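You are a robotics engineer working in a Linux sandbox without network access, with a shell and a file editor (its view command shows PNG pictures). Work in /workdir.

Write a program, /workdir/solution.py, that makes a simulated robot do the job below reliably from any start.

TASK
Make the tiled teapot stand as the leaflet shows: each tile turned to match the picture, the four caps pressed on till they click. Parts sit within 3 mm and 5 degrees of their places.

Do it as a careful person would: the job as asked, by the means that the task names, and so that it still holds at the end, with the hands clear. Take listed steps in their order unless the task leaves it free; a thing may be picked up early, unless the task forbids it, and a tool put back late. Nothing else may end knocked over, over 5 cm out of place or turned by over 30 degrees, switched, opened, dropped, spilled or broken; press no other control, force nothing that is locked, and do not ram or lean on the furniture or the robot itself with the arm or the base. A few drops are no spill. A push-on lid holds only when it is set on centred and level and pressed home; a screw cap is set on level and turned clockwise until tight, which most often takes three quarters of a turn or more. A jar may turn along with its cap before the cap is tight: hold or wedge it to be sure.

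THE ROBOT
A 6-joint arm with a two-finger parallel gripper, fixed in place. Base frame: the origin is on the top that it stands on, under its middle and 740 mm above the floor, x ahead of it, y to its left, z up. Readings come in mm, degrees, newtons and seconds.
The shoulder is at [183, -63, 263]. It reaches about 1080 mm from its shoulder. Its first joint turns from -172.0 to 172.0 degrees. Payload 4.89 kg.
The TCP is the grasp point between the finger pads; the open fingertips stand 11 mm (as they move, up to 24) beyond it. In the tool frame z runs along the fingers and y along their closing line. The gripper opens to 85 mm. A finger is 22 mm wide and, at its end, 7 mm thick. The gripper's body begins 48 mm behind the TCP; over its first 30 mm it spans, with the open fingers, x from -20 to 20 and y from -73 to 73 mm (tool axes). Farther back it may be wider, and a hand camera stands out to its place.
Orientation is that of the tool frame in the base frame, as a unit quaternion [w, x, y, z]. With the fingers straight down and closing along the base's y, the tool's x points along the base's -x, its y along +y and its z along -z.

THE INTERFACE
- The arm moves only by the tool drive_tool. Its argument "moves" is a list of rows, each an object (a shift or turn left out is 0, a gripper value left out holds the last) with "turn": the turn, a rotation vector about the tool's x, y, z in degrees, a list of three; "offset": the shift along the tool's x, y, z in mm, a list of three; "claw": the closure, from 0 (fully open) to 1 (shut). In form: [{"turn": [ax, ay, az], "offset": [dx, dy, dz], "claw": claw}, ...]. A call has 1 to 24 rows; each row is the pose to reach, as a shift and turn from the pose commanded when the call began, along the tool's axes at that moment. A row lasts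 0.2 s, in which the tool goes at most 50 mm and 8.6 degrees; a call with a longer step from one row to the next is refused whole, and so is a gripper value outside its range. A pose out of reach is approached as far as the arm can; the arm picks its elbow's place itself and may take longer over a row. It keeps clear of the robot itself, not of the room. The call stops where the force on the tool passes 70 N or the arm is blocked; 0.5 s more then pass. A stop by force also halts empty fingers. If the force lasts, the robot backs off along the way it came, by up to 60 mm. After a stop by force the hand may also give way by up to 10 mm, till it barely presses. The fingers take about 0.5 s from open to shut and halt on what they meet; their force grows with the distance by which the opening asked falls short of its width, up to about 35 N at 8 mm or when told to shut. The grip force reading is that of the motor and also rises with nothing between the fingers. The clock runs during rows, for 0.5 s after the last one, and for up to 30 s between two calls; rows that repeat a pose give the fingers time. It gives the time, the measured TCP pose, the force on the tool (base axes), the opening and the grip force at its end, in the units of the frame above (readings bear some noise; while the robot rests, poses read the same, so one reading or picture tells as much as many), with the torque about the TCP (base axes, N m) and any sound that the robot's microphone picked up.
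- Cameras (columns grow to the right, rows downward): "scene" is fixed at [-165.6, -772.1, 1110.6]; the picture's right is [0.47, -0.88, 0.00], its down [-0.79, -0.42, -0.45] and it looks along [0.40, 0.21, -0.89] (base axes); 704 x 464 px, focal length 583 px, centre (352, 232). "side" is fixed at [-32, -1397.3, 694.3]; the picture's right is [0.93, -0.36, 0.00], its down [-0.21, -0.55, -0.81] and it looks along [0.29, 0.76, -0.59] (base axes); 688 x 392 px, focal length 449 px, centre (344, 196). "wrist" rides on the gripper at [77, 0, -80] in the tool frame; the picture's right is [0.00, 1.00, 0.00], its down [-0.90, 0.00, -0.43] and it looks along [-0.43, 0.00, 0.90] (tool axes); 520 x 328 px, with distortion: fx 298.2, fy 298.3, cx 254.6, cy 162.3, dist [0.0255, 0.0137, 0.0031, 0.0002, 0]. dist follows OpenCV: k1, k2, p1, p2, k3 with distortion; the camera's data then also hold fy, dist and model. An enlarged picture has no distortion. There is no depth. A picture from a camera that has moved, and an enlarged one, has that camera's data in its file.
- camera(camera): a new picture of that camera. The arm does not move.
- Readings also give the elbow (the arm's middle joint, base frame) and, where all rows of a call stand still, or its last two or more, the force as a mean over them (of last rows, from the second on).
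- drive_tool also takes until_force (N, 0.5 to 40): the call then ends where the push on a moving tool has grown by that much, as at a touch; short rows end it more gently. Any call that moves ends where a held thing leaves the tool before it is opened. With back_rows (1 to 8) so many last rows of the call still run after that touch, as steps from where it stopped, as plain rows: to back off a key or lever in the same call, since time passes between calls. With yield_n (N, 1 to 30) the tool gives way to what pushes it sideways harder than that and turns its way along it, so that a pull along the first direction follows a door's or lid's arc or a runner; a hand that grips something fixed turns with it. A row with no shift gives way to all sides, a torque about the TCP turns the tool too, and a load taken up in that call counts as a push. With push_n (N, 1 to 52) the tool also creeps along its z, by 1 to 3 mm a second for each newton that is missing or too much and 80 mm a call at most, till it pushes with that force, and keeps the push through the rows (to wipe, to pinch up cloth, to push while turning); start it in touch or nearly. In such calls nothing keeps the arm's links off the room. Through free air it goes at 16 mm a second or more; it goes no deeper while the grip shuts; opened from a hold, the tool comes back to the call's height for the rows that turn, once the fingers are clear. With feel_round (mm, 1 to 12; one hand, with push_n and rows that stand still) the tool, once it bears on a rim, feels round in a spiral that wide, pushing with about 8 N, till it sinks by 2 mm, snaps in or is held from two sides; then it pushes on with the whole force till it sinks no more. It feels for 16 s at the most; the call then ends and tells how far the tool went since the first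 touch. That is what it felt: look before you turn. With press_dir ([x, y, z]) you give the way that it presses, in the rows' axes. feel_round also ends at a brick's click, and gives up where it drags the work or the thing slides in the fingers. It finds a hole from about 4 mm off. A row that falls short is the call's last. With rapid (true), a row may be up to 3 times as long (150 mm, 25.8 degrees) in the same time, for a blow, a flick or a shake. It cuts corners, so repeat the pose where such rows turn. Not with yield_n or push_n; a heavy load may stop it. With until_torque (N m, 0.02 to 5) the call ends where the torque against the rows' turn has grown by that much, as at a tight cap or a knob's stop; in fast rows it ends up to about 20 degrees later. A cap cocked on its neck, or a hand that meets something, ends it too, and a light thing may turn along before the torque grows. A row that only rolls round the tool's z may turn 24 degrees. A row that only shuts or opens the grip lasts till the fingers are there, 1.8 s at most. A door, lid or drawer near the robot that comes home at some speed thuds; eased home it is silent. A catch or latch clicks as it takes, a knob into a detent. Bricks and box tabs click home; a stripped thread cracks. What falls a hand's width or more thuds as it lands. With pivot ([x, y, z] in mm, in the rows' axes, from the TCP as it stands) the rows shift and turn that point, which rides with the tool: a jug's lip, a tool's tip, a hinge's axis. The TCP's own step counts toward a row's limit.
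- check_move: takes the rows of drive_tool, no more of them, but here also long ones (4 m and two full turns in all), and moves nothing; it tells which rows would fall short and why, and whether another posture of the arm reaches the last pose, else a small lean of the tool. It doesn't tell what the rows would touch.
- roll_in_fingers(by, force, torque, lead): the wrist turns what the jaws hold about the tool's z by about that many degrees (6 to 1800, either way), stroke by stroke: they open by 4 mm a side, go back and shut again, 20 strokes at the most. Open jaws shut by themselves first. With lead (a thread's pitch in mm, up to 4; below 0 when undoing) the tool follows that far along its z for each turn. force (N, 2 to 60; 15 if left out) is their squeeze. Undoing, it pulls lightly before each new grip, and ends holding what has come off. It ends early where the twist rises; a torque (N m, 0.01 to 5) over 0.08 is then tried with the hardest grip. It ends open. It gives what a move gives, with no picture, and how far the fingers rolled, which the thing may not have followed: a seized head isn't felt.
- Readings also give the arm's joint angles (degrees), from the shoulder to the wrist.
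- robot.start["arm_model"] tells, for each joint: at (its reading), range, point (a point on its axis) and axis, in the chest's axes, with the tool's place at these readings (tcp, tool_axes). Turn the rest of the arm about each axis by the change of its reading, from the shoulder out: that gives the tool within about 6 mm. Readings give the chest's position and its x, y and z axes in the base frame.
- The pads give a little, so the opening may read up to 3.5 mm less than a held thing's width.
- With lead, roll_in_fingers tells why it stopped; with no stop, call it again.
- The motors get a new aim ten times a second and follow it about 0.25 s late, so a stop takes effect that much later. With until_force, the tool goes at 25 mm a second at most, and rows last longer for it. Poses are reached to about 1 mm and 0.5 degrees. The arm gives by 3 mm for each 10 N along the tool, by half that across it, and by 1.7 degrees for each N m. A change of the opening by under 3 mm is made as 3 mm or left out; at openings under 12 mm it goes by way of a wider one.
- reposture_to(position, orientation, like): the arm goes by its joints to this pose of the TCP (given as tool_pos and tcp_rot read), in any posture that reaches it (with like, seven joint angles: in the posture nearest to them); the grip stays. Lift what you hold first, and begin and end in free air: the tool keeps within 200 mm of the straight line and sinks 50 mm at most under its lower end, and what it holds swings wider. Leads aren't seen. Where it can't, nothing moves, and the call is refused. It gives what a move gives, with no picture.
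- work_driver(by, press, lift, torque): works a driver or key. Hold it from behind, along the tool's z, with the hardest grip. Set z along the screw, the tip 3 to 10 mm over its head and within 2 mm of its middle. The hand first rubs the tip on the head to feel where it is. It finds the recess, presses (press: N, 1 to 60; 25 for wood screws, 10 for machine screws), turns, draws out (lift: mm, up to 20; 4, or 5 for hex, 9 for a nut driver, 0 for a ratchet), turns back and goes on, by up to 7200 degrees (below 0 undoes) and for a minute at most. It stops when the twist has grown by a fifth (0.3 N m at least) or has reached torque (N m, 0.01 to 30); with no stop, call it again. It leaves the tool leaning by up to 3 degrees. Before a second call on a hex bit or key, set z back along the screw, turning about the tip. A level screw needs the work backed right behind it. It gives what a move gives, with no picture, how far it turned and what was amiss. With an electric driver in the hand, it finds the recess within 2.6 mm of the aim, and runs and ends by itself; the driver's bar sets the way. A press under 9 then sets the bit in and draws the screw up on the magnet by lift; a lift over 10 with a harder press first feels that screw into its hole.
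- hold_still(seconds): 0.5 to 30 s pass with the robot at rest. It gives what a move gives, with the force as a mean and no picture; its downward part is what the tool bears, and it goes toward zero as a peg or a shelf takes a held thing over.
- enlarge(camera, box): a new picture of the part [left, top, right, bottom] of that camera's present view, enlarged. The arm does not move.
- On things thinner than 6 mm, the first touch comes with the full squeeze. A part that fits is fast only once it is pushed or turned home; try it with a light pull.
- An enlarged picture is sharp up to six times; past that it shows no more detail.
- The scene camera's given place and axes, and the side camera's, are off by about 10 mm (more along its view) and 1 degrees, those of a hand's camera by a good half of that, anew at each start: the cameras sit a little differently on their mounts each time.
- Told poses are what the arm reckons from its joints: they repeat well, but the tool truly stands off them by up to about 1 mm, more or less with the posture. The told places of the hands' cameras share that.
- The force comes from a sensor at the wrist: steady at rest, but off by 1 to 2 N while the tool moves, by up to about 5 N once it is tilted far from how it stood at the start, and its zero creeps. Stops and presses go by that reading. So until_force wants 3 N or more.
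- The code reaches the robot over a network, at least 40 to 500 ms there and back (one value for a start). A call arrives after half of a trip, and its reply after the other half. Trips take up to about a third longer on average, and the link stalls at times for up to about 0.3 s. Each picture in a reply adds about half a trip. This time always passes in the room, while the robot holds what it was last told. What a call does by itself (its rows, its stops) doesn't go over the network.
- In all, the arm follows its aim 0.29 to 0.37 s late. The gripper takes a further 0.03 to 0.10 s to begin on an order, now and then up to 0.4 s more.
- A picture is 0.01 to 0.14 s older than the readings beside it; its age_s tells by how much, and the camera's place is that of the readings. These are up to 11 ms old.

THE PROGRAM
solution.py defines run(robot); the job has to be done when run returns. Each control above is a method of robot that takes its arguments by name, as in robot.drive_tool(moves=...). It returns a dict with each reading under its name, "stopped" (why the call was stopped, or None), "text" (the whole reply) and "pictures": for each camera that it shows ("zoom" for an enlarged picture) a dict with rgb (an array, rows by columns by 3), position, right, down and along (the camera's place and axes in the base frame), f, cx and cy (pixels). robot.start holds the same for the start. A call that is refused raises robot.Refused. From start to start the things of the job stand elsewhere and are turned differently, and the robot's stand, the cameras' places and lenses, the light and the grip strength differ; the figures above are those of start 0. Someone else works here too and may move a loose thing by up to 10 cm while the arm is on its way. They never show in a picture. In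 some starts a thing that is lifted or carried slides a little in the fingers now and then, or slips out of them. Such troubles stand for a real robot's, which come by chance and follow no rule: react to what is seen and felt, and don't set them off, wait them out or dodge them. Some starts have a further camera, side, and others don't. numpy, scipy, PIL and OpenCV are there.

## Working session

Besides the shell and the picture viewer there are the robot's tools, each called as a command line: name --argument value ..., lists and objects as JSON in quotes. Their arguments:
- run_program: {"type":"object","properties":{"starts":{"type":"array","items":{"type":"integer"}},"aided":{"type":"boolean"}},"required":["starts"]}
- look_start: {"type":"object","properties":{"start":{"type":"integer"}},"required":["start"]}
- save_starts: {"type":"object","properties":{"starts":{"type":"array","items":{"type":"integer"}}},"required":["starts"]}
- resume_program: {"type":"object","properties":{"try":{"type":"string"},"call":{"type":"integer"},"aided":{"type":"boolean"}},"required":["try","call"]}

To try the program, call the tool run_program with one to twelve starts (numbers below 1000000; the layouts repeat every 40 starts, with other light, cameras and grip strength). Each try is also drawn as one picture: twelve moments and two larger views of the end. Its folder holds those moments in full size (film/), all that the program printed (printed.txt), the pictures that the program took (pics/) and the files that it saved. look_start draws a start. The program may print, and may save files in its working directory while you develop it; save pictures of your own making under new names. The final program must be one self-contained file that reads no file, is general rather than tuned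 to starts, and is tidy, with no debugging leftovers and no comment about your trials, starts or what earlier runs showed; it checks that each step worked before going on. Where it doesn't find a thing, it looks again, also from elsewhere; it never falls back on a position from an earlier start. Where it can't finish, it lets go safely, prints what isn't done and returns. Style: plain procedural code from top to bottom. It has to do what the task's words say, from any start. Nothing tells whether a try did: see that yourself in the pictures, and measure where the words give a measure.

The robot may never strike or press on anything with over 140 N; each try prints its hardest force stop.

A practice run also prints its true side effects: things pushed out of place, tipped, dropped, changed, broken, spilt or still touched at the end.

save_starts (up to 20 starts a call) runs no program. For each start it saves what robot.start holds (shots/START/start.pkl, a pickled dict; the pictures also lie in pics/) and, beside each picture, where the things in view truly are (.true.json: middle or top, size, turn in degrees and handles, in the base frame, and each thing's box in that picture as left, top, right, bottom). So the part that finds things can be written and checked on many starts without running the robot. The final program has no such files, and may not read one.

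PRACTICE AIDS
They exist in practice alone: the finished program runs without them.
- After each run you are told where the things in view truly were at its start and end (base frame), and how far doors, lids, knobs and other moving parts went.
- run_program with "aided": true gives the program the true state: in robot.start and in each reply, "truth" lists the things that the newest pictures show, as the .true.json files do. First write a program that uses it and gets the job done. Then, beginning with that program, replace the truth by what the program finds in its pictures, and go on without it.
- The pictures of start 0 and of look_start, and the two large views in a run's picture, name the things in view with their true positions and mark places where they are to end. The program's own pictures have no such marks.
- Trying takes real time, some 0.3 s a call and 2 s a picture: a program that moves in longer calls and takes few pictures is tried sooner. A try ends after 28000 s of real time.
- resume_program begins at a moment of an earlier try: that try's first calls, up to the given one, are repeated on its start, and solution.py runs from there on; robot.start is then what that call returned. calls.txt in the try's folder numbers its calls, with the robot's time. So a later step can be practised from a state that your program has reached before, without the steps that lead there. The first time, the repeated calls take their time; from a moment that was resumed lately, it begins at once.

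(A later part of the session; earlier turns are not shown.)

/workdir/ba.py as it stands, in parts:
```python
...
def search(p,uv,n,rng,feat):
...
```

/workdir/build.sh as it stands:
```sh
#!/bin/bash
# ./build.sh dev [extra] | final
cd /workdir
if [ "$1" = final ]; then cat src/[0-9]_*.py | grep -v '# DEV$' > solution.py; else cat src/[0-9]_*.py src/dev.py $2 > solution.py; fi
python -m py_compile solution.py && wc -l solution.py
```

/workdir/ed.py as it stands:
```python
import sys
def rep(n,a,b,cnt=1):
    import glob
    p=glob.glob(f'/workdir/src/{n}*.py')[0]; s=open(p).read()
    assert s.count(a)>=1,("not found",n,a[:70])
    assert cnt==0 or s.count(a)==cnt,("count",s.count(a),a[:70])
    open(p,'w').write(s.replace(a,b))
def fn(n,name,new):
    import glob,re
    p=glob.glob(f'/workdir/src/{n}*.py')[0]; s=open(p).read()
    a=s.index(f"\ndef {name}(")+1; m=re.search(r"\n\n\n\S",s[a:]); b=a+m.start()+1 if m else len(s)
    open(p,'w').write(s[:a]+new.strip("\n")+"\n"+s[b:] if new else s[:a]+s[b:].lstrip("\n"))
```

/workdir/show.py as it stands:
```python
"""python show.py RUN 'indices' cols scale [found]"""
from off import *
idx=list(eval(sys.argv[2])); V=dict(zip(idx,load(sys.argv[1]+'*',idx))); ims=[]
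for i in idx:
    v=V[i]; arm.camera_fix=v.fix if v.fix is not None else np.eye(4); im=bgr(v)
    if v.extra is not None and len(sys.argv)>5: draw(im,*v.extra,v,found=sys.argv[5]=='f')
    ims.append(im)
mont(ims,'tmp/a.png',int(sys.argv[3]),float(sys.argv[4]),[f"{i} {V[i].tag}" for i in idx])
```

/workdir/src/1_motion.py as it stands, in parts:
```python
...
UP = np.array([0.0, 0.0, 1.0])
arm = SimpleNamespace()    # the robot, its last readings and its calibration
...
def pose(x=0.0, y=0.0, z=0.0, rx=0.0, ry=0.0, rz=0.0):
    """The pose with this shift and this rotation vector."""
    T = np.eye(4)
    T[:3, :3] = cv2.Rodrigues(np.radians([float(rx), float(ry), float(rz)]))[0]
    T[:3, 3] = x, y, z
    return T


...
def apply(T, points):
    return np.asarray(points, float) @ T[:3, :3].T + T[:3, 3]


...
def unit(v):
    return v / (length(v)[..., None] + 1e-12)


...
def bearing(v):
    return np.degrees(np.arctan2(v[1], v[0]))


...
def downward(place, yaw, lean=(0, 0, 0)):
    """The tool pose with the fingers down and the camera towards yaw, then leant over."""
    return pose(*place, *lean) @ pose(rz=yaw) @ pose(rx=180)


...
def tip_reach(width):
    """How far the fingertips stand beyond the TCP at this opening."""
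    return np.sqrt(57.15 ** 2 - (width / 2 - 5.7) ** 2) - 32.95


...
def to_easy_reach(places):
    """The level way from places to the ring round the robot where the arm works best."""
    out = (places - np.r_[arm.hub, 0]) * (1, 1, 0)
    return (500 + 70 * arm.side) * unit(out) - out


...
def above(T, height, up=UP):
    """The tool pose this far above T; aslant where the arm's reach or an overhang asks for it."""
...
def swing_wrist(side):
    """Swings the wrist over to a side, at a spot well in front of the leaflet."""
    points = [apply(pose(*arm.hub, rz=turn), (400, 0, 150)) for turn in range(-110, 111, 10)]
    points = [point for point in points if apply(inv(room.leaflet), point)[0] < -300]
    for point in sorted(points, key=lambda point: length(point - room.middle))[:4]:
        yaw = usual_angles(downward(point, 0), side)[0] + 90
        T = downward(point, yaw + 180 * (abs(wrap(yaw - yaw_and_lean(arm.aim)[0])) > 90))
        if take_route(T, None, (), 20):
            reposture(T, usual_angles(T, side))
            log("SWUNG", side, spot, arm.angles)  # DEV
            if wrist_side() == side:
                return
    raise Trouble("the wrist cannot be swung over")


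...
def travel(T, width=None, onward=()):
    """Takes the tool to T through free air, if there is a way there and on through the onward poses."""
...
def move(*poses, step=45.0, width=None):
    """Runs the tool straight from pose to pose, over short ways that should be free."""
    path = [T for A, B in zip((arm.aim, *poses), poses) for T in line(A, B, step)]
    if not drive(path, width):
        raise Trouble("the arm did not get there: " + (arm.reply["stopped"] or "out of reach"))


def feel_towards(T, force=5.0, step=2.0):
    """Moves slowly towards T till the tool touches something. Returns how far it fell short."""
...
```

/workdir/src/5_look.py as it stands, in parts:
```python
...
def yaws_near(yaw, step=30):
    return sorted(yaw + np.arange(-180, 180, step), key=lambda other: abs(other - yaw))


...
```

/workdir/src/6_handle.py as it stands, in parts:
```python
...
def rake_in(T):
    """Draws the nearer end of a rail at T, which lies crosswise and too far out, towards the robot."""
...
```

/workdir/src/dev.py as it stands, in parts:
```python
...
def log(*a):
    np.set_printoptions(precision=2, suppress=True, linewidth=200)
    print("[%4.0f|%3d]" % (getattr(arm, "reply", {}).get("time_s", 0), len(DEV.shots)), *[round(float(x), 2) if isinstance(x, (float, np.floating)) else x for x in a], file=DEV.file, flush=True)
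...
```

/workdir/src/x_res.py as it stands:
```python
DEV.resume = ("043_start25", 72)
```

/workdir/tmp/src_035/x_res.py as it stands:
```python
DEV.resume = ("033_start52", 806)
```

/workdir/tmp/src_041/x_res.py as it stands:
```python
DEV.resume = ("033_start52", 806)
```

```bash
cd /workdir && python - <<'E'
from ed import *
fn(6,'rake_in','''def rake_in(T):
    """Draws the nearer end of a rail at T, which lies crosswise and too far out, towards the robot."""
    point = min(apply(T, [(-70, 0, 0), (70, 0, 0)]), key=reach_of)
    way = unit(np.cross(T[:3, 0], UP))
    way *= np.sign(way @ to_easy_reach(point))
    for yaw in yaws_near(bearing(-way), 15)[:5]:
        start = downward(point - 34 * way + 2 * UP, yaw, 30 * np.cross(UP, way)) @ pose(z=-tip_reach(0))
        end = pose(*70 * way) @ start
        if travel(above(start, 35), 0, [start, end]):
            if feel_towards(start, step=3) < 1:
                feel_towards(end, 8, 4)
            move(pose(*40 * UP - 5 * way) @ arm.aim, step=15)
            return
''')
E
./build.sh dev src/x_res.py; ./lg 043_start24 1120 1215 170 | head -40; ./lg 043_start24 1409 1500 150 | grep -v placed | head -22;  echo; ./lg 043_start26 200 380 150 | grep -v "placed . *tile"| head -60
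```

```text
1904 solution.py
[1126|165] rail top 29.88 1.88 [ 1.1 -0.3 1.6]
[1133|165] rail top 34.78 6.78 [ 0.8 -0.8 1.6]
[1143|165] pushed 7 [ 0.3 -0.1 0.7] [62.32 55.35 52.3 ]
[1152|165] rail top 29.78 1.78 [ 1.2 -0.7 1.6]
[1159|165] rail top 34.78 6.78 [ 1. -1.1 1.9]
[1162|165] rubbed 33.88 [-2.6 8.3 14.4]
[1169|165] rail top 29.78 1.78 [ 0.9 -0.2 1.3]
[1176|165] rail top 34.08 6.08 [ 0.8 -0.6 0.7]
[1183|165] TROUBLE the fingertips met something on the stand
[1183|165] ===== rail [82. 0.] call 728
[1186|166] base check [-0.4 -0.28 -0.01] 0.97
[1198|168] placed flower tile [ 0.21 -0.1 0.07] [-0.07 -0.05 -0.16] q 0.95
[1198|168] placed border tile [0.42 0.13 0.04] [-0.57 0.06 -0.2 ] q 0.52
[1198|168] placed border tile [ 0.15 -0.89 0.11] [0.1 0.06 0.14] q 1.0
[1198|168] placed border tile [ 0.19 -0.58 0.2 ] [-0.05 -0.19 -0.14] q 1.0
[1198|168] placed border tile [0.26 0.16 0.02] [ 0.02 0.14 -0.13] q 0.97
[1198|168] placed corner tile [ 0.35 -0.64 0.01] [-0.06 -0.49 -0.09] q 0.5
[1198|168] placed corner tile [0.68 0.39 0.06] [-0.56 0.66 -0.76] q 0.45
[1198|168] placed corner tile [ 0.05 -0.54 0.07] [ 0.66 -1.04 0.05] q 1.0
[1198|168] placed corner tile [-0.04 -1.04 0.25] [-0.69 0.45 0.09] q 1.0
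[1202|169] examine rail [ 396.9 -526.65 21. ] 3.0 []
[1211|170] examine rail [ 396.9 -526.65 21. ] 3.0 []
[1409|208] -> [ 179.73 -839.41 16.97] yaw 91.51 tilt 35.02 q 0.35 
[1409|208] TROUBLE no rail is to be found
[1409|208] ===== rail [82. 0.] call 858
[1414|209] base check [ 0. -0.08 -0.08] 0.95

[ 202| 37] gripped 18.2 of 18.0 force [-0.2 -0.2 0.4] [-0.62 0.14 0.04 0. -0. 0.12]
[ 204| 38] held [ 0.02 -0.5 0.1 ] [-0.06 0.14 0.01] at [-13.19 0.14 19.6 ] q 0.78 w 18.2 
[ 206| 38] !! stopped in row 6: the held thing left the tool; the commanded pose is now the measured one
[ 206| 38] TROUBLE the arm stopped on its way: stopped in row 6: the held thing left the tool; the commanded pose is now the measured one
[ 208| 38] ===== rail [ 0. -82.] call 132
[ 212| 39] examine rail [ 154.64 -597.22 10. ] 3.0 [(0.85, 72)]
[ 214| 41] -> [ 96.7 -648.05 7.41] yaw 87.85 tilt 0.0 q 1.0 
[ 214| 41] plan cost 203.53 yaw 87.85 lean 0.0 stance [0. 0. 0.] True room 332.81
[ 220| 42] pregrasp [ 0.37 0.36 -0.59 0.05 0.08 0.03] 0.95
[ 224| 42] gripped 18.2 of 18.0 force [ 0. -0.2 -0.1] [-0.07 -0.26 0.21 0.08 -0.08 0.11]
[ 227| 43] held [ 0.02 -0.49 0.06] [-0.05 0.13 0. ] at [-13.68 0.13 19.5 ] q 0.81 w 18.2 
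[ 229| 44] base check [-0.04 -0.15 0.01] 0.86
[ 233| 45] held [-0. 0.03 0.07] [-0.21 0.04 -0.02] at [-13.9 0.18 19.48] q 0.92 w 18.2 
[ 234| 45] lined up 0 [ 0.02 -0.02 0.02 -0.03]
[ 238| 45] lowered [-0.06 0.46 0.09 -0.02 0.35 -0.11] F [-0.4 -0.2 0.8] [0.1, -0.16, 0.03]
[ 246| 45] rail top 27.88 -0.12 [-0.2 0.1 1. ]
[ 252| 45] rail top 27.68 -0.32 [-0.2 -0.3 1.7]
[ 255| 46] base check [-0.16 0.02 0. ] 0.97
[ 258| 47] placed rail [ 0.01 -0.32 -0.09] [0. 0. 0.01] q 0.89
[ 258| 47] ===== rail [ 0. 82.] call 173
[ 261| 48] examine rail [ 273.97 -842.45 14. ] 0.99 [(0.98, 0), (0.61, 109)]
[ 263| 50] -> [ 272.94 -842.29 16.3 ] yaw 91.74 tilt 0.0 q 0.97 
[ 263| 50] plan cost 205.69 yaw 91.74 lean 0.0 stance [0. 0. 0.] True room 206.41
[ 269| 51] pregrasp [ 0.58 -0.81 -0.31 0.05 0.04 -0.08] 0.84
[ 273| 51] gripped 18.2 of 18.0 force [-0.6 0.4 0.2] [-0.59 -0.63 0.3 -0.08 -0.08 -0.05]
[ 276| 52] held [ 0.02 -0.69 0.07] [-0.43 0.11 0.02] at [-13.52 0.11 19.15] q 0.66 w 18.2 
[ 280| 53] base check [0.09 0.22 0.02] 0.98
[ 284| 54] held [ 0. 0.11 -0.16] [-0.03 -0.09 -0.01] at [-13.55 0.02 19.14] q 0.95 w 18.2 
[ 285| 54] lined up 0 [-0.35 -0.29 -0.31 -0.43]
[ 286| 54] lowered [ 0.14 -0.1 21.3 0.14 0.31 -0.05] F [ 0.1 0.1 -1.2] [0.02, -0.05, 0.0]
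[ 305| 54] !! the tool went since the first touch: [0.4, 1.2, -0.5]
[ 305| 54] felt round [ 0.99 0.92 -0.55 0. 0.09 -0.4 ] F [ 1.6 -1.8 6.3] [-0.09, 0.07, -0.15]
[ 315| 54] rail top 27.98 -0.02 [ 0.1 -0.1 2. ]
[ 321| 54] rail top 27.78 -0.22 [ 0.2 -0.2 0.2]
[ 323| 55] base check [ 0.15 0.28 -0.21] 0.92
[ 327| 56] placed rail [ 0.36 0.4 -0.14] [0. 0. 0.01] q 0.16
[ 330| 57] placed rail [ 0.15 0.35 -0.08] [0. 0. 0.01] q 0.13
[ 334| 58] placed rail [ 0.36 0.44 -0.1 ] [0. 0. 0.] q 0.32
[ 334| 58] TROUBLE the rail does not sit in its place
[ 334| 58] ===== rail [ 0. 82.] call 221
[ 337| 59] examine rail [ 267.86 -460.74 21. ] 3.0 [(0.99, 2)]
[ 339| 61] -> [ 267.86 -460.74 18.1 ] yaw 9.77 tilt 0.52 q 0.88 
[ 339| 61] plan cost 237.3 yaw 9.77 lean 0.0 stance [0. 0. 0.] True room 161.11
[ 345| 62] pregrasp [ 0.69 0.82 0.7 0.18 0.18 -0.16] 0.78
[ 349| 62] gripped 18.2 of 18.0 force [ 0.1 -0.6 4.4] [ 0.2 0.55 -1.1 0. -0. -0.1 ]
[ 352| 63] held [-0. 0.59 -0.07] [ 0.42 -0.05 -0.03] at [-13.49 -0.05 19.47] q 0.93 w 18.2 
[ 353| 64] base check [ 0.14 0.19 -0.15] 0.91
[ 355| 65] held [ 0.01 0.22 -0.02] [ 0.02 0. -0.02] at [-13.47 -0.05 19.45] q 0.92 w 18.2 
[ 356| 65] lined up 0 [0.1 0.06 0.06 0.22]
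[ 358| 65] lowered [ 0.63 0.21 16.37 -0.01 0.59 -0.06] F [ 0.8 0.1 -0.4] [0.04, 0.0, 0.03]
[ 366| 65] rail top 27.78 -0.22 [-0.2 -0.3 1.4]
[ 372| 65] rail top 27.78 -0.22 [ 0.5 -0.3 0.7]
[ 374| 66] base check [-0.01 0.57 -0.21] 0.88
[ 378| 67] placed rail [ 0.27 0.43 -0.14] [ 0. 0. -0.06] q 0.85
[ 378| 67] ===== flower tile [0. 0.] call 261
```

resume_program --try "043_start25" --call 72 --aided true

```text
start 25: the program ran to its end; ended at 1480 s after 935 calls; force stops 0; side effects: none; picture: runs/045_start25/film.png
truly, at the start (base frame, mm): slate base middle [334.0, -495.0, 18.0], turned -95.0 degrees; flower tile middle [316.0, -317.0, 16.0], turned -174.0 degrees; border tile middle [220.0, -124.0, 16.0], turned -2.0 degrees; corner tile middle [400.0, -210.0, 16.0], turned -92.0 degrees; border tile middle [327.0, -147.0, 16.0], turned 92.0 degrees; corner tile middle [220.0, -210.0, 16.0], turned 2.0 degrees; border tile middle [397.0, -338.0, 16.0], turned -25.0 degrees; corner tile middle [310.0, -210.0, 16.0], turned 88.0 degrees; border tile middle [459.0, -108.0, 14.0], turned -47.0 degrees; corner tile middle [238.0, -275.0, 16.0], turned 85.0 degrees; frame rail middle [373.0, -925.0, 16.0], turned 8.0 degrees; frame rail middle [361.0, -686.0, 16.0], turned 0.0 degrees; frame rail middle [386.0, -801.0, 16.0], turned -89.0 degrees; frame rail middle [438.0, -800.0, 16.0], turned -89.0 degrees; corner cap middle [199.0, -677.0, 15.0], turned -117.0 degrees; corner cap middle [61.0, -754.0, 6.0], turned -144.0 degrees
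truly, at the end (base frame, mm): 
A step failed: the rail is out of the hand's reach.
A step failed: the fingers met something on their way round the rail.
A step failed: the fingers met something on their way round the border tile.
A step failed: the arm did not get there: stopped in row 11: the held thing left the tool; the commanded pose is now the measured one.
A step failed: the arm did not get there: stopped in row 9: the held thing left the tool; the commanded pose is now the measured one.
The stand is finished.
```

```bash
cd /workdir; ./lg 045_start25 100 200 140 | sed 's/| truth.*//' | grep -v placed| head -20; ./lg 043_start24 1063 1126 170 | grep -v placed; ./lg 043_start24 1198 1230 150 | grep -v placed; ./lg 043_start24 1414 1720 150 | grep -v placed | tail -32; python show.py 043_start24 '[164,166,167,168,169,170]' 3 0.8 m
```

```text
[ 102| 1] examine rail [ 376.83 -925.1 14. ] 0.99 [(0.99, 0)]
[ 104| 3] -> [ 373.17 -924.55 16.31] yaw 8.08 tilt 0.0 q 0.98 
[ 122| 3] TROUBLE the rail is out of the hand's reach
[ 122| 3] ===== rail [ 0. -82.] call 86
[ 125| 4] examine rail [ 373.17 -924.55 16.31] 2.0 [(0.87, 34), (0.65, 82), (0.65, 110)]
[ 136| 6] -> [ 372.46 -891.37 16.33] yaw 166.53 tilt 0.0 q 0.7 
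[ 136| 6] plan cost 337.53 yaw 166.53 lean 10.0 stance [ 0. -10. 0.] False room 245.36
[ 146| 7] pregrasp [ 0.29 -0.15 0.04 -0.04 0.14 -0.16] 0.72
[ 151| 7] gripped 18.0 of 18.0 force [-0.6 1.2 0.9] [-0.84 0.24 -0.38 0.1 0.05 0.01]
[ 154| 8] held [-0.01 0.18 0.09] [ 0.09 -0.11 -0.05] at [-22.16 -0.11 25.31] q 0.85 w 18.0 
[ 161| 10] free spot [ 106.42 -547.98 0. ] 0.16 0.11 0.16
[ 168| 10] set down 0.28 [ 107.16 -548.49 7.39] 0.17
[ 175| 11] examine rail [ 107.16 -548.49 8. ] 1.5 [(1.0, 4)]
[ 178| 13] -> [ 107.87 -548.62 7.13] yaw 106.66 tilt 0.0 q 1.0 
[ 178| 13] plan cost 193.3 yaw 106.66 lean 0.0 stance [0. 0. 0.] True room 228.76
[ 184| 14] pregrasp [-0.16 0.47 -0.82 -0.02 0.1 0. ] 0.9
[ 189| 14] gripped 18.0 of 18.0 force [-0.8 1. 0.8] [-0.52 0.45 0.64 0.14 0.18 -0.02]
[ 192| 15] held [-0.01 0.15 0.09] [0.72 0.05 0. ] at [-21.66 0.05 19.21] q 0.91 w 18.0 
[ 195| 16] base check [ 0.13 -0.21 0.07] 0.87
[ 199| 17] held [-0. -0.05 -0.07] [-0.13 -0.05 -0.01] at [-21.78 0. 19.21] q 0.92 w 18.0 
[1063|155] pregrasp [ 5.28 -0.33 0.62 -0.02 -0.14 0.21] 0.84
[1063|155] TROUBLE the rail is no longer where it was seen
[1063|155] ===== rail [82. 0.] call 659
[1067|156] base check [-0.18 -0.05 -0.03] 0.98
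[1085|159] examine rail [ 372.13 -841.75 17.17] 2.0 [(0.98, 4)]
[1090|161] -> [ 371.01 -836.73 17.46] yaw 91.11 tilt 180.0 q 0.96 
[1090|161] plan cost 294.15 yaw 91.11 lean 0.0 stance [0. 0. 0.] True room 139.02
[1096|162] pregrasp [0.47 1.03 0.65 0.01 0.08 0.58] 0.81
[1102|162] gripped 17.8 of 18.0 force [ 1.2 -0.4 1.3] [-0.23 -0.38 -0.44 0. -0. -0.02]
[1104|163] held [ 0.02 -1.43 -0.18] [ 0.08 -0.04 0.03] at [-12.66 -0.04 26.22] q 0.73 w 17.8 
[1109|164] base check [ 0.09 -0.11 0.16] 0.96
[1113|165] held [-0. -0.03 -0.24] [-0.18 -0.08 -0.02] at [-12.85 -0.12 26.2 ] q 0.96 w 17.8 
[1115|165] lined up 0 [0.09 0.11 0.14 0.11]
[1117|165] lowered [ 0.2 0.12 -0.12 -0.02 -0.09 0.01] F [ 0.7 -0.5 0.7] [0.07, 0.1, 0.0]
[1126|165] rail top 29.88 1.88 [ 1.1 -0.3 1.6]
[1202|169] examine rail [ 396.9 -526.65 21. ] 3.0 []
[1211|170] examine rail [ 396.9 -526.65 21. ] 3.0 []
[1218|171] examine rail [ 396.9 -526.65 21. ] 3.0 []
[1223|172] examine rail [ 183.78 -234.8 14. ] 0.72 []
[1226|173] examine rail [ 181.83 -262.33 14. ] 0.68 []
[1230|174] examine rail [ 359.4 -140.19 14. ] 0.62 []
[1414|209] base check [ 0. -0.08 -0.08] 0.95
[1589|238] examine rail [ 329.64 -478.72 14. ] 0.62 [(0.63, 11)]
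[1593|240] -> [ 316.97 -476.71 34.18] yaw 3.69 tilt 180.0 q 0.71 
[1593|240] plan cost 328.88 yaw 3.69 lean 0.0 stance [0. 0. 0.] True room 129.17
[1601|241] pregrasp [ 0.02 0.08 0.23 0. -0.01 -0.02] 0.76
[1607|241] gripped 17.8 of 18.0 force [ 1. -0.6 1.4] [-0.25 0.13 0.29 -0.22 -0.24 -0.21]
[1610|242] held [-0.01 -0.17 -0.05] [-0.59 -0.1 -0.01] at [-13.22 -0.1 25.09] q 0.88 w 17.8 
[1612|243] base check [-0.28 -0.18 0.01] 0.97
[1624|244] held [-0.01 -0.1 -0.04] [ 0.04 -0.06 0.01] at [-13.18 -0.16 25.1 ] q 0.92 w 17.8 
[1626|244] lined up 0 [ 0.07 -0.15 -0.18 -0.14]
[1629|244] lowered [ 0.15 -0.04 0.68 -0.2 -0.14 0.08] F [ 0.9 -0.6 0.9] [0.07, 0.14, -0.01]
[1638|244] rail top 27.98 -0.02 [-0.1 -0.5 2.3]
[1645|244] rail top 28.28 0.28 [ 1.1 -0.5 1.7]
[1649|245] base check [-0.11 0.14 -0.01] 0.99
[1660|246] ===== cap [82. 82.] call 995
[1665|247] examine cap [ 174.89 -919.73 9. ] 0.99 [(0.94, 4), (0.94, 98), (0.92, 97), (0.91, 38)]
[1678|250] bore 0.06 0.05 0.93
[1678|250] bore 0.03 0.02 0.9
[1678|250] bore 0.11 0.09 0.89
[1678|250] -> [ 176.29 -916.28 15. ] yaw 0.0 tilt 0.0 q 0.84 
[1678|250] plan cost 214.55 yaw -75.0 lean 0.0 stance [0. 0. 0.] True room 328.05
[1695|251] pregrasp [-0.15 -0.1 -0.02 0.01 -0.1 -0.03] 0.94
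[1701|251] gripped 15.7 of 15.9 force [ 0.9 -0.7 1.9] [-0.61 0.4 -0.24 0.09 -0.07 -0.11]
[1704|252] held [ 0.01 -0.01 -0. ] [-0.09 -0.09 -0.07] at [ 0.54 -0.09 20.35] q 1.0 w 15.7 
[1718|253] base check [-0.1 -0.01 0.03] 1.0
```

View /workdir/tmp/a.png

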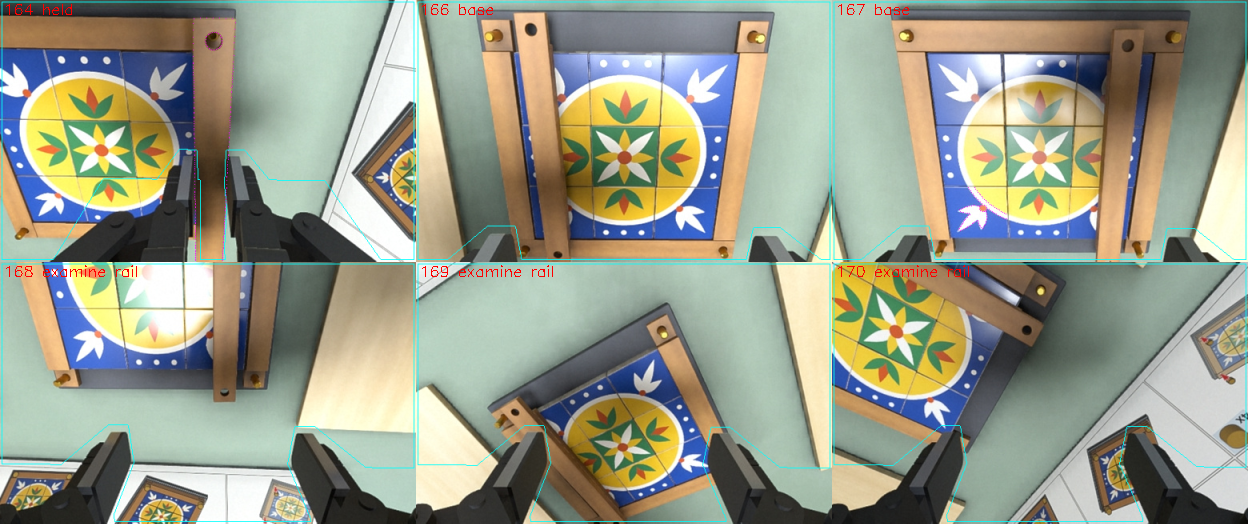

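```bash
cd /workdir && cat > t18.py <<'E'
import glob,re,collections
C=collections.Counter(); n=0; hang=[]
for f in sorted(glob.glob('runs/0*/log.txt')):
    r=int(f[5:8])
    if r not in (27,28,32,33,35,41,42,43,45): continue
    L=[l.rstrip() for l in open(f) if not re.search('check:|anchor|SWUNG',l)]; n+=1; kind=None
    for i,l in enumerate(L):
        if '=====' in l:
            m=re.search(r'===== (.*) \[ *(-?\d+)\. +(-?\d+)\.\]',l); kind=m and m.group(1); upper=kind=='rail' and abs(int(m.group(2)))>50
        if 'TROUBLE' in l and 'left the tool' in l:
            C['upper rail' if upper else kind]+=1
            if kind=='cap' or upper: print(f[5:-8],kind,l[:10],[re.sub(' +',' ',m[13:60]) for m in L[i:i+30] if '->' in m][:1],re.sub(' +',' ',[m for m in L if 'calibrated' in m][-1][22:42]) if r not in(42,45) else '')
        if 'lowered' in l and upper:
            h=[float(m.split('rail top')[1].split()[1]) for m in L[i:i+32] if 'rail top' in m and int(m[6:9])==int(l[6:9])]
            if h: hang.append((f[5:-8],h,re.sub(' +',' ',l[19:70])))
print(n,C); print(len(hang))
for h in hang:
    if max(h[1])>1.2: print(h)
E
python t18.py; ./lg 043_start29 1000 1600 150 | grep -v "placed . *tile\|placed.*tile\|bore" | head -70
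```

```text
028_start15 cap [1389|260] [' -> [ 323.16 -422.81 6. ] yaw 0.0 tilt 0.0 '] [ 530.29 -270.22 
033_start45 cap [1694|195] [' -> [ 424.17 -286.71 6. ] yaw 0.0 tilt 0.0 '] [411.29 89.55 0. 
033_start45 cap [2148|257] [' -> [274.06 411.32 6. ] yaw 0.0 tilt 0.0 q 0'] [411.29 89.55 0. 
033_start52 cap [1092|172] [' -> [ 164.57 -788.29 8.78] yaw -25.26 tilt 8'] [ 315.71 -490.98 
033_start54 rail [ 830|145] [' -> [ 421.59 -839.87 16.01] yaw 98.68 tilt 17'] [ 321.79 -556.33 
033_start93 rail [ 789|147] [' -> [ 367.86 -839.89 17.57] yaw 91.19 tilt 17'] [ 284.95 -522.6 
035_start84 cap [ 920|159] [' -> [ 297.43 -731.71 15. ] yaw 0.0 tilt 0.0 '] [ 347.35 -539.58 
035_start85 rail [1000|164] [' -> [682.44 -83.67 16.16] yaw 136.58 tilt 179.'] [411.67 89.07 0. 
035_start88 cap [1040|188] [' -> [ 406.45 -221.93 17. ] yaw 119.49 tilt 8'] [ 275.12 -555.97 
035_start88 cap [1274|225] [' -> [ 533.63 -504.7 8.21] yaw -168.38 tilt '] [ 275.12 -555.97 
041_start123 rail [1013|199] [' -> [ 481.26 -503.92 7.77] yaw 77.89 tilt 18'] [ 296.13 -554.43 
041_start91 rail [1191|178] [' -> [ 37.76 454.64 7.17] yaw 81.04 tilt 180.0'] [405.78 56.09 0. 
041_start91 rail [1237|185] [' -> [ 35.49 455.05 7.14] yaw 78.7 tilt 180.0 '] [405.78 56.09 0. 
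043_start21 rail [1109|180] [' -> [694.46 -88.72 16.38] yaw 141.48 tilt 180.'] [412.96 69.94 0. 
043_start21 rail [1170|188] [' -> [ 599.66 -216.83 16.28] yaw 134.11 tilt 1'] [412.96 69.94 0. 
045_start25 rail [1057|158] [' -> [ 439.33 -799.64 16.28] yaw 91.24 tilt 18'] 
66 Counter({'border tile': 17, 'rail': 11, 'upper rail': 9, 'corner tile': 8, 'cap': 7, 'flower tile': 2})
118
('027_start1', [5.58, 1.68, 5.88, -0.22, -0.12], '[ 0.24 0.1 0.05 -0.13 0.05 0.06] F [ 1.2 -0.8 ')
('027_start12', [2.48, 6.58, 2.38, 6.38, 2.18, 0.38, 0.58], '[-0.21 0.38 0.15 -0.06 -0.01 0.05] F [-0.2 -0.2 ')
('027_start13', [6.08, 6.08, 6.08, 5.98, 5.68, 5.98, -0.32, -0.42], '[-0.08 0.01 -0.98 -0.03 -0.03 -0.19] F [ 0.1 -0.7 ')
('027_start7', [5.88, 6.08, 5.78, 6.08, -0.02, 0.08], '[-0. 0.02 -0.29 -0.16 0. -0.07] F [-1.5 1.1 ')
('028_start15', [5.08, -0.42, -0.42], '[-0.84 0.24 -7.87 -0.26 0.03 0.28] F [-0.1 0.5 ')
('028_start47', [5.98, 1.88, 5.98, 1.78, 5.78, 0.18, -0.12], '[ 0.4 -0.01 -0.52 -0.1 0.12 0.09] F [0.2 0.2 2.')
('028_start8', [5.68, -0.42, -0.32], '[-0.1 0.03 -0.76 0.04 -0.01 0.03] F [0.4 0.3 3.')
('028_start9', [1.08, 5.38, -0.52, -0.52], '[ 0.08 -0.23 -0.35 -0.09 0.01 0.07] F [-0.4 -0.3 ')
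('033_start11', [6.68, -0.02, 0.18], '[-0.18 0.11 -0.35 0.1 -0.19 0.24] F [-0.2 -0.1 ')
('033_start41', [4.88, -0.22, -0.42], '[ 0.29 0.8 0.36 -0.16 -0.05 0.08] F [-0.9 0.8 ')
('033_start45', [6.78, 6.08, 1.58, 5.88, 1.78, 5.78, 0.98, -0.02], '[-0.23 -0.28 -1.43 -0.05 -0.12 0.09] F [ 0.1 0.3 ')
('033_start50', [3.18, 11.58, -0.82, -0.82], '[-0.07 0.03 -4.94 -0.02 0.41 -0.05] F [ 0.1 -0.9 ')
('033_start52', [6.68, 0.28, 0.08], '[ 0.13 0.42 -0.79 -0.07 -0.26 0.06] F [-0.3 0.2 ')
('033_start93', [1.28, 6.08, 1.28, 6.08, -0.42, -0.42], '[-0.33 -0.41 -6.04 -0.12 -0.04 -0.13] F [-0.6 -0.1 ')
('033_start98', [6.28, -0.32, -0.22], '[ 0.31 -0.01 -0.95 0.08 -0.26 0.05] F [0. 0. 2.')
('035_start80', [3.28, 5.98, -0.72, -0.42], '[-0.46 -0. -1.66 0.03 0.38 0.05] F [ 0.3 -0.4 ')
('035_start81', [5.78, -0.22, -0.12], '[-0.34 -0.01 -0.19 0.09 -0.09 -0.02] F [-0.2 0. ')
('035_start82', [1.78, 5.88, 1.68, 5.88, 0.08, -0.02], '[-0.26 0.09 -8.84 -0.06 0.04 0.09] F [-1. 0.5 ')
('035_start85', [6.18, 6.08, 6.08, 6.08, 5.98, -0.22, -0.12], '[-0.7 -0.07 -0.42 -0.17 -0.27 0.07] F [ 0.1 0.1 ')
('035_start85', [1.78, 5.68, -0.22, -0.02], '[-0.21 0.26 0.09 -0.02 -0.19 -0.04] F [ 0.7 -0.2 ')
('035_start91', [5.88, 5.88, 5.68, 6.18, 5.98, 5.68, 1.68, 5.78], '[-0.08 0.24 -2.48 -0.16 0.24 -0.11] F [0.5 0.6 0.')
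('035_start92', [1.58, 6.28, 1.48, 6.08, -0.22, -0.32], '[ 0.07 0.03 -0.08 0.07 0.24 -0.04] F [-1.3 -0.9 ')
('035_start94', [13.08, 6.08, -0.12, 0.18], '[ 0.63 0.3 -3.57 -0.04 -0.29 0.05] F [-1.4 -0.8 ')
('041_start126', [6.98, 1.88, 6.98, 0.28, 0.38], '[-0.11 -0.04 0.05 0.01 0.19 0.13] F [ 0.9 -0.1 ')
('041_start138', [6.18, 0.28, 0.48], '[-0.14 -0.06 -0.62 0.08 -0.2 0.08] F [0.3 0.5 0.')
('041_start91', [6.18, 1.48, 6.28, -0.02, -0.22], '[ 0.3 -0.3 0.06 -0.08 0.02 0.14] F [0.1 1.3 2.')
('041_start95', [5.88, -0.22, -0.32], '[-0.26 -0.51 -0.8 0.19 0.43 0.08] F [1.5 0.8 2.')
('041_start96', [2.18, 6.28, 0.38, 0.38], '[-0.04 -0.38 -0.73 -0.04 -0.18 -0.12] F [-1.2 0.2 ')
('043_start21', [6.08, 0.08, 0.08], '[ 0.22 0.16 -0.48 0.06 -0.16 0.01] F [-0.6 -0.6 ')
('043_start22', [6.58, 1.88, 6.48, 0.18, 0.08], '[ 0.11 -0.07 -0.35 -0.03 0.04 0.15] F [0. 0.6 3.')
('043_start24', [1.88, 6.78, 1.78, 6.78, 1.78, 6.08], '[ 0.2 0.12 -0.12 -0.02 -0.09 0.01] F [ 0.7 -0.5 ')
('043_start29', [-0.02, 19.18, 1.18, 19.18, 1.68, 19.28, 1.68, 19.08, 1.58, 19.18, 1.68, 18.88, 1.58, 18.88], '[-0.24 0.52 -0.11 0.02 -0.22 0.02] F [-0.6 -0.6 ')
('043_start29', [6.08, -0.02, -0.32], '[ 0.59 -0.35 -7.56 -0.08 0.16 0.25] F [-1.6 0.6 ')
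[1004|143] pregrasp [-0.1 0.17 -0.04 -0.01 -0.04 -0.02] 0.87
[1010|143] gripped 17.9 of 18.0 force [ 0. -0.5 0.7] [ 0.15 0.52 -0.46 0.21 -0.09 0.16]
[1012|144] held [ 0.01 -0.01 0.15] [-0.03 0.06 -0.01] at [-18.74 0.06 25.55] q 0.83 w 17.9 
[1016|145] base check [0.26 0.17 0.09] 1.0
[1019|146] held [0. 0.29 0.02] [ 0.33 0.02 -0. ] at [-18.41 0.09 25.55] q 0.83 w 17.9 
[1023|146] lined up 1 [-0.25 -0.4 0.12 -0.02]
[1025|146] lowered [-0.24 0.52 -0.11 0.02 -0.22 0.02] F [-0.6 -0.6 -0.2] [0.05, -0.12, -0.01]
[1034|146] rail top 27.98 -0.02 [ 0. -0.7 1.3]
[1039|146] rail top 47.68 19.18 [-0.3 -0.8 1.4]
[1049|146] pushed 7 [-0.3 -0.2 0.3] [-64.81 54.92 52.5 ]
[1058|146] rail top 29.18 1.18 [-0.2 -0.4 0.7]
[1064|146] rail top 47.68 19.18 [-0.1 -0.6 1.9]
[1066|146] rubbed 46.98 [-3.1 3.9 15.4]
[1073|146] rail top 29.68 1.68 [ 0.4 -0.9 5.3]
[1078|146] rail top 47.78 19.28 [-0.1 -0.5 1.3]
[1088|146] pushed 7 [-0.4 -0.2 0. ] [-65.06 54.59 52.9 ]
[1097|146] rail top 29.68 1.68 [ 0.2 -0.5 1.3]
[1103|146] rail top 47.58 19.08 [ 0. -0.5 1.3]
[1107|146] rubbed 46.98 [-6.2 7.3 24.9]
[1114|146] rail top 29.58 1.58 [-0.4 -0.8 1.3]
[1119|146] rail top 47.68 19.18 [-0.2 -0.3 1.3]
[1129|146] pushed 7 [-0.4 -0.1 0.1] [-65.17 54.25 52.7 ]
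[1138|146] rail top 29.68 1.68 [ 0.1 -0.8 1.1]
[1144|146] rail top 47.38 18.88 [-0.1 -0.5 1.5]
[1148|146] rubbed 46.98 [-5.5 7.9 24.5]
[1154|146] rail top 29.58 1.58 [-0.3 -0.7 1.4]
[1160|146] rail top 47.38 18.88 [-0.2 -0.4 1.1]
[1170|146] pushed 7 [ 0. -0.6 -0.3] [-65.22 53.82 53.2 ]
[1171|146] TROUBLE the rail does not lie flat in its place
[1171|146] ===== rail [-82. 0.] call 757
[1174|147] base check [-0.16 0.05 0.04] 0.61
[1194|150] pushed 3.74 [-0.1 0.2 0. ] [83.08 46.48 43.2 ]
[1201|152] examine rail [281.17 5.6 21. ] 3.0 [(0.82, 49)]
[1206|154] -> [252.2 18.62 29.32] yaw 143.1 tilt 180.0 q 0.58 
[1213|155] examine rail [281.17 5.6 21. ] 3.0 [(0.8, 23)]
[1216|157] -> [281.17 5.6 23.82] yaw 141.74 tilt 178.33 q 0.55 
[1222|158] examine rail [281.17 5.6 21. ] 3.0 [(0.72, 25)]
[1225|160] -> [281.17 5.6 29.41] yaw 141.74 tilt 179.75 q 0.24 
[1229|161] examine rail [612.2 -15.5 14. ] 0.99 [(0.98, 6)]
[1232|163] -> [608.95 -13.06 16.3 ] yaw 134.98 tilt 180.0 q 0.97 
[1232|163] plan cost 253.3 yaw 134.98 lean 0.0 stance [0. 0. 0.] True room 103.3
[1239|164] pregrasp [ 0.32 0.05 -0.3 0. 0.01 -0.03] 0.89
[1244|164] gripped 17.9 of 18.0 force [-0.7 -0.5 0.2] [-1.22 -0.54 0.21 0.26 0.02 -0.1 ]
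[1247|165] held [ 0.01 0.43 -0.21] [0.03 0.11 0.03] at [-17.34 0.11 24.62] q 0.88 w 17.9 
[1252|166] base check [ 0. -0. 0.] 0.0
[1273|170] TROUBLE the base is no longer where it was seen
[1283|172] free spot [ 373.87 -354.44 0. ] 0.16 0.07 0.17
[1289|172] set down 0.31 [ 373.98 -355.07 7.88] 179.4
[1300|172] SWUNG 1 <function spot at 0x7f8ef2b65bc0> [-39.6 2.6 0. 136.3 138.9 90. 89.9]
[1382|185] base [0.32, 0.18, 0.12] [331.97 70.8 0. 0. 0. 51.64]
[1436|197] calibrated [331.99 70.14 0. 0. 0. 51.89] 0.69 [ 5.96 1.81 0.39 -0.25 -0.04 0.01] 12
[1436|197] calibrated [331.92 70.04 0. 0. 0. 51.91] 0.72 [ 5.98 1.83 0.39 -0.25 -0.04 0.01] 4
[1436|197] ===== rail [-82. 0.] call 968
[1444|198] base check [ 0.08 -0.11 -0.01] 0.89
[1463|200] SWUNG -1 <function spot at 0x7f8ef2b65bc0> [-39.6 25.1 0. 105.7 -49.3 -89.9 89.9]
[1491|205] examine rail [ 374.46 -356.35 14. ] 1.0 [(1.0, 3)]
[1494|207] -> [ 373.7 -355.47 7.38] yaw 81.61 tilt 180.0 q 0.97 
[1494|207] plan cost 256.2 yaw 81.61 lean 0.0 stance [0. 0. 0.] True room 196.91
[1507|208] pregrasp [ 0.06 0.11 0.57 -0.01 -0.21 0.08] 0.99
[1512|208] gripped 17.9 of 18.0 force [-0.7 -0.5 -0.6] [-0.52 -1.1 0.49 -0.01 -0.16 0.2 ]
[1515|209] held [ 0.01 0.85 -0.06] [ 0.12 0.07 -0.01] at [-18.06 0.07 25.24] q 0.9 w 17.9 
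[1520|210] base check [-0.02 -0. 0.07] 0.66
[1525|211] held [-0. -0.06 0.03] [ 0.02 -0.02 -0.01] at [-18.04 0.05 25.23] q 0.57 w 17.9 
[1530|211] lined up 2 [ 1.44 0.3 0.98 -0.18]
[1531|211] lowered [ 1. -0.31 -13.31 0.11 -0.01 0.21] F [-0.7 -0.1 0.2] [-0.04, -0.19, -0.01]
[1549|211] !! the tool went since the first touch: [-0.4, -0.4, -0.7]
[1549|211] felt round [ 1.01 0.47 -12.26 0.19 -0.16 -0.52] F [-0.6 0.9 4.3] [0.21, 0.08, -0.04]
[1566|211] !! the tool went since the first touch: [-0.5, 0.7, -2.2]
[1566|211] felt round [ -0.09 1.17 -10.32 -0.71 -0.33 -2.08] F [-7.3 -2.8 6. ] [-0.17, -0.05, -0.4]
[1571|212] held [-0.01 0.66 -0.14] [ 2.06 -0.05 -0.03] at [-15.98 -0. 25.2 ] q 0.08 w 18.5 
```

```bash
cd /workdir && sed -i 's/log("SWUNG", side, spot,/log("SWUNG", side, point,/' src/1_motion.py; python show.py 043_start29 '[145,147,148,149,152,153,155,165,210]' 3 0.8 m; ./lg 043_start29 1571 2010 150 | grep -v "placed.*tile\|bore\|SWUNG" | head -60
```

```text
[1571|212] held [-0.01 0.66 -0.14] [ 2.06 -0.05 -0.03] at [-15.98 -0. 25.2 ] q 0.08 w 18.5 
[1571|212] TROUBLE the rail has slid in the fingers
[1581|214] free spot [-122.03 406.8 0. ] 0.16 -0.07 0.17
[1597|214] set down -4.17 [-121.41 407.48 3.72] 179.09
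[1600|214] ===== rail [-82. 0.] call 1041
[1616|215] base check [ 0.25 4.47 -1.7 ] 0.51
[1649|222] examine rail [-121.41 407.48 8. ] 1.5 [(1.0, 2)]
[1652|224] -> [-121.44 406.84 7.36] yaw 81.56 tilt 180.0 q 1.0 
[1652|224] plan cost 253.29 yaw 81.56 lean 0.0 stance [0. 0. 0.] True room 283.21
[1659|225] pregrasp [-0.08 0.15 0.54 -0.01 -0.15 0. ] 0.99
[1664|225] gripped 17.9 of 18.0 force [-0.9 -0.7 -0.2] [ 1.51 0.83 0.36 -0.07 0.09 0.08]
[1668|226] held [0.01 0.09 0.14] [-0.08 0.1 -0. ] at [-20.42 0.1 25.25] q 0.81 w 17.9 
[1673|227] base check [-0.12 -0. 0.03] 0.65
[1677|228] held [-0.01 0.27 -0.05] [ 0.09 -0.11 -0.02] at [-20.33 -0.02 25.23] q 0.58 w 17.9 
[1681|228] lined up 1 [ 0.21 0.25 -0. 0.04]
[1683|228] lowered [-0.19 0.07 -9.2 -0.17 -0.52 0.2 ] F [-0.5 -0.9 0.6] [0.09, -0.1, -0.01]
[1700|228] !! the tool went since the first touch: [0.0, -0.1, -0.7]
[1700|228] felt round [ 0.32 -0.16 -7.86 -0.04 0.17 0.56] F [ 1.3 -1.1 9.1] [0.0, -0.27, 0.0]
[1706|228] !! the tool went since the first touch: [-0.7, 0.1, -0.2] | stopped in row 6: it sank and bears again, or is held from two sides; the comma
[1706|228] felt round [-0.26 1.12 -7.68 -0.46 0.68 -1.36] F [-1.2 -0.6 0.6] [-0.01, -0.19, -0.03]
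[1711|229] held [ 0.01 -0.64 0.16] [0.55 0.05 0.01] at [-19.78 0.04 25.23] q 0.69 w 17.9 
[1712|229] lined up 0 [ 0.34 -0.06 -0.01 -0.4 ]
[1715|229] lowered [ 0.35 0.01 0.19 -0.02 0.25 0.15] F [-0.8 -0.5 -1.2] [0.06, -0.14, -0.01]
[1723|229] rail top 27.78 -0.22 [-0.7 -0.1 0.6]
[1730|229] rail top 28.48 -0.02 [-1.5 -0.3 0.4]
[1734|230] base check [-0.25 0.03 0.01] 0.86
[1739|231] placed rail [-0.15 0.19 -0.01] [ 0. -0. -0.01] q 0.34
[1742|232] placed rail [-0.08 0.25 0.01] [ 0. -0. 0.01] q 0.55
[1742|232] ===== rail [82. 0.] call 1118
[1746|233] base check [-0. -0.05 -0.01] 0.99
[1762|236] examine rail [254.81 6.15 14. ] 0.89 [(0.8, 22)]
[1766|238] -> [239.8 -1.76 9.2 ] yaw 143.52 tilt 90.0 q 0.81 
[1766|238] plan cost 539.76 yaw -36.48 lean 10.0 stance [ 0. -10. 0.] False room 52.49
[1772|239] pregrasp [ 0.19 -0.85 0.26 -0.27 0.07 0.5 ] 0.99
[1777|239] gripped 14.0 of 14.0 force [-0.8 0. -0.1] [-0.36 0.16 -0.01 0.1 0.05 -0.09]
[1780|240] held [0.04 0.01 0.21] [-0.38 -0.13 0.03] at [-17.55 -0.13 33.15] q 0.87 w 14.0 
[1790|242] free spot [-122.03 406.8 0. ] 0.16 -0.07 0.17
[1805|242] set down -1.68 [-121.85 407.08 8.19] 90.0
[1819|243] examine rail [-121.85 407.08 8. ] 1.5 [(0.99, 2)]
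[1822|245] -> [-121.63 406.68 9.32] yaw 83.58 tilt 90.0 q 0.83 
[1828|246] examine rail [241.48 23.2 14. ] 0.85 []
[1839|247] examine rail [241.48 23.2 14. ] 0.85 []
[1849|248] examine rail [241.48 23.2 14. ] 0.85 []
[1855|249] examine rail [-121.63 406.68 9.32] 2.0 [(0.99, 2)]
[1858|251] -> [-121.47 406.77 9.28] yaw 83.5 tilt 90.0 q 0.82 
[1858|251] plan cost 274.1 yaw 83.5 lean 0.0 stance [50. 0. 0.] False room 283.53
[1864|252] pregrasp [-0.38 -1.74 -0.16 0. 0.09 -0.61] 0.94
[1870|252] gripped 14.0 of 14.0 force [-1. -0.4 -0.6] [ 0.55 0.18 -0.64 -0.08 0.09 0.15]
[1873|253] held [0.01 0.01 0.25] [ 0.47 -0.07 -0.02] at [-18.91 -0.07 29.52] q 0.92 w 14.0 
[1879|255] free spot [-122.03 406.8 0. ] 0.16 -0.29 0.16
[1886|255] set down -1.48 [-121.77 407.32 10.06] 140.28
[1895|256] examine rail [-121.77 407.32 8. ] 1.5 [(1.0, 8)]
[1898|258] -> [-114.13 406.3 7.34] yaw 83.74 tilt 180.0 q 1.0 
[1898|258] plan cost 253.29 yaw 83.74 lean 0.0 stance [0. 0. 0.] True room 282.76
[1904|259] pregrasp [ 0.02 -0.24 0.48 -0.03 -0.17 -0.02] 0.99
[1910|259] gripped 17.9 of 18.0 force [-1.6 -0.4 0. ] [ 0.69 0.04 0.05 0.16 -0.01 0.23]
[1913|260] held [0.01 0.15 0.14] [ 0.07 0.14 -0. ] at [-19.4 0.14 25.54] q 0.84 w 17.9 
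[1918|261] base check [-0.46 -0. 0.06] 0.45
[1939|265] TROUBLE the base is no longer where it was seen
[1950|267] free spot [-66.03 466.8 0. ] 0.16 -0.08 0.17
```

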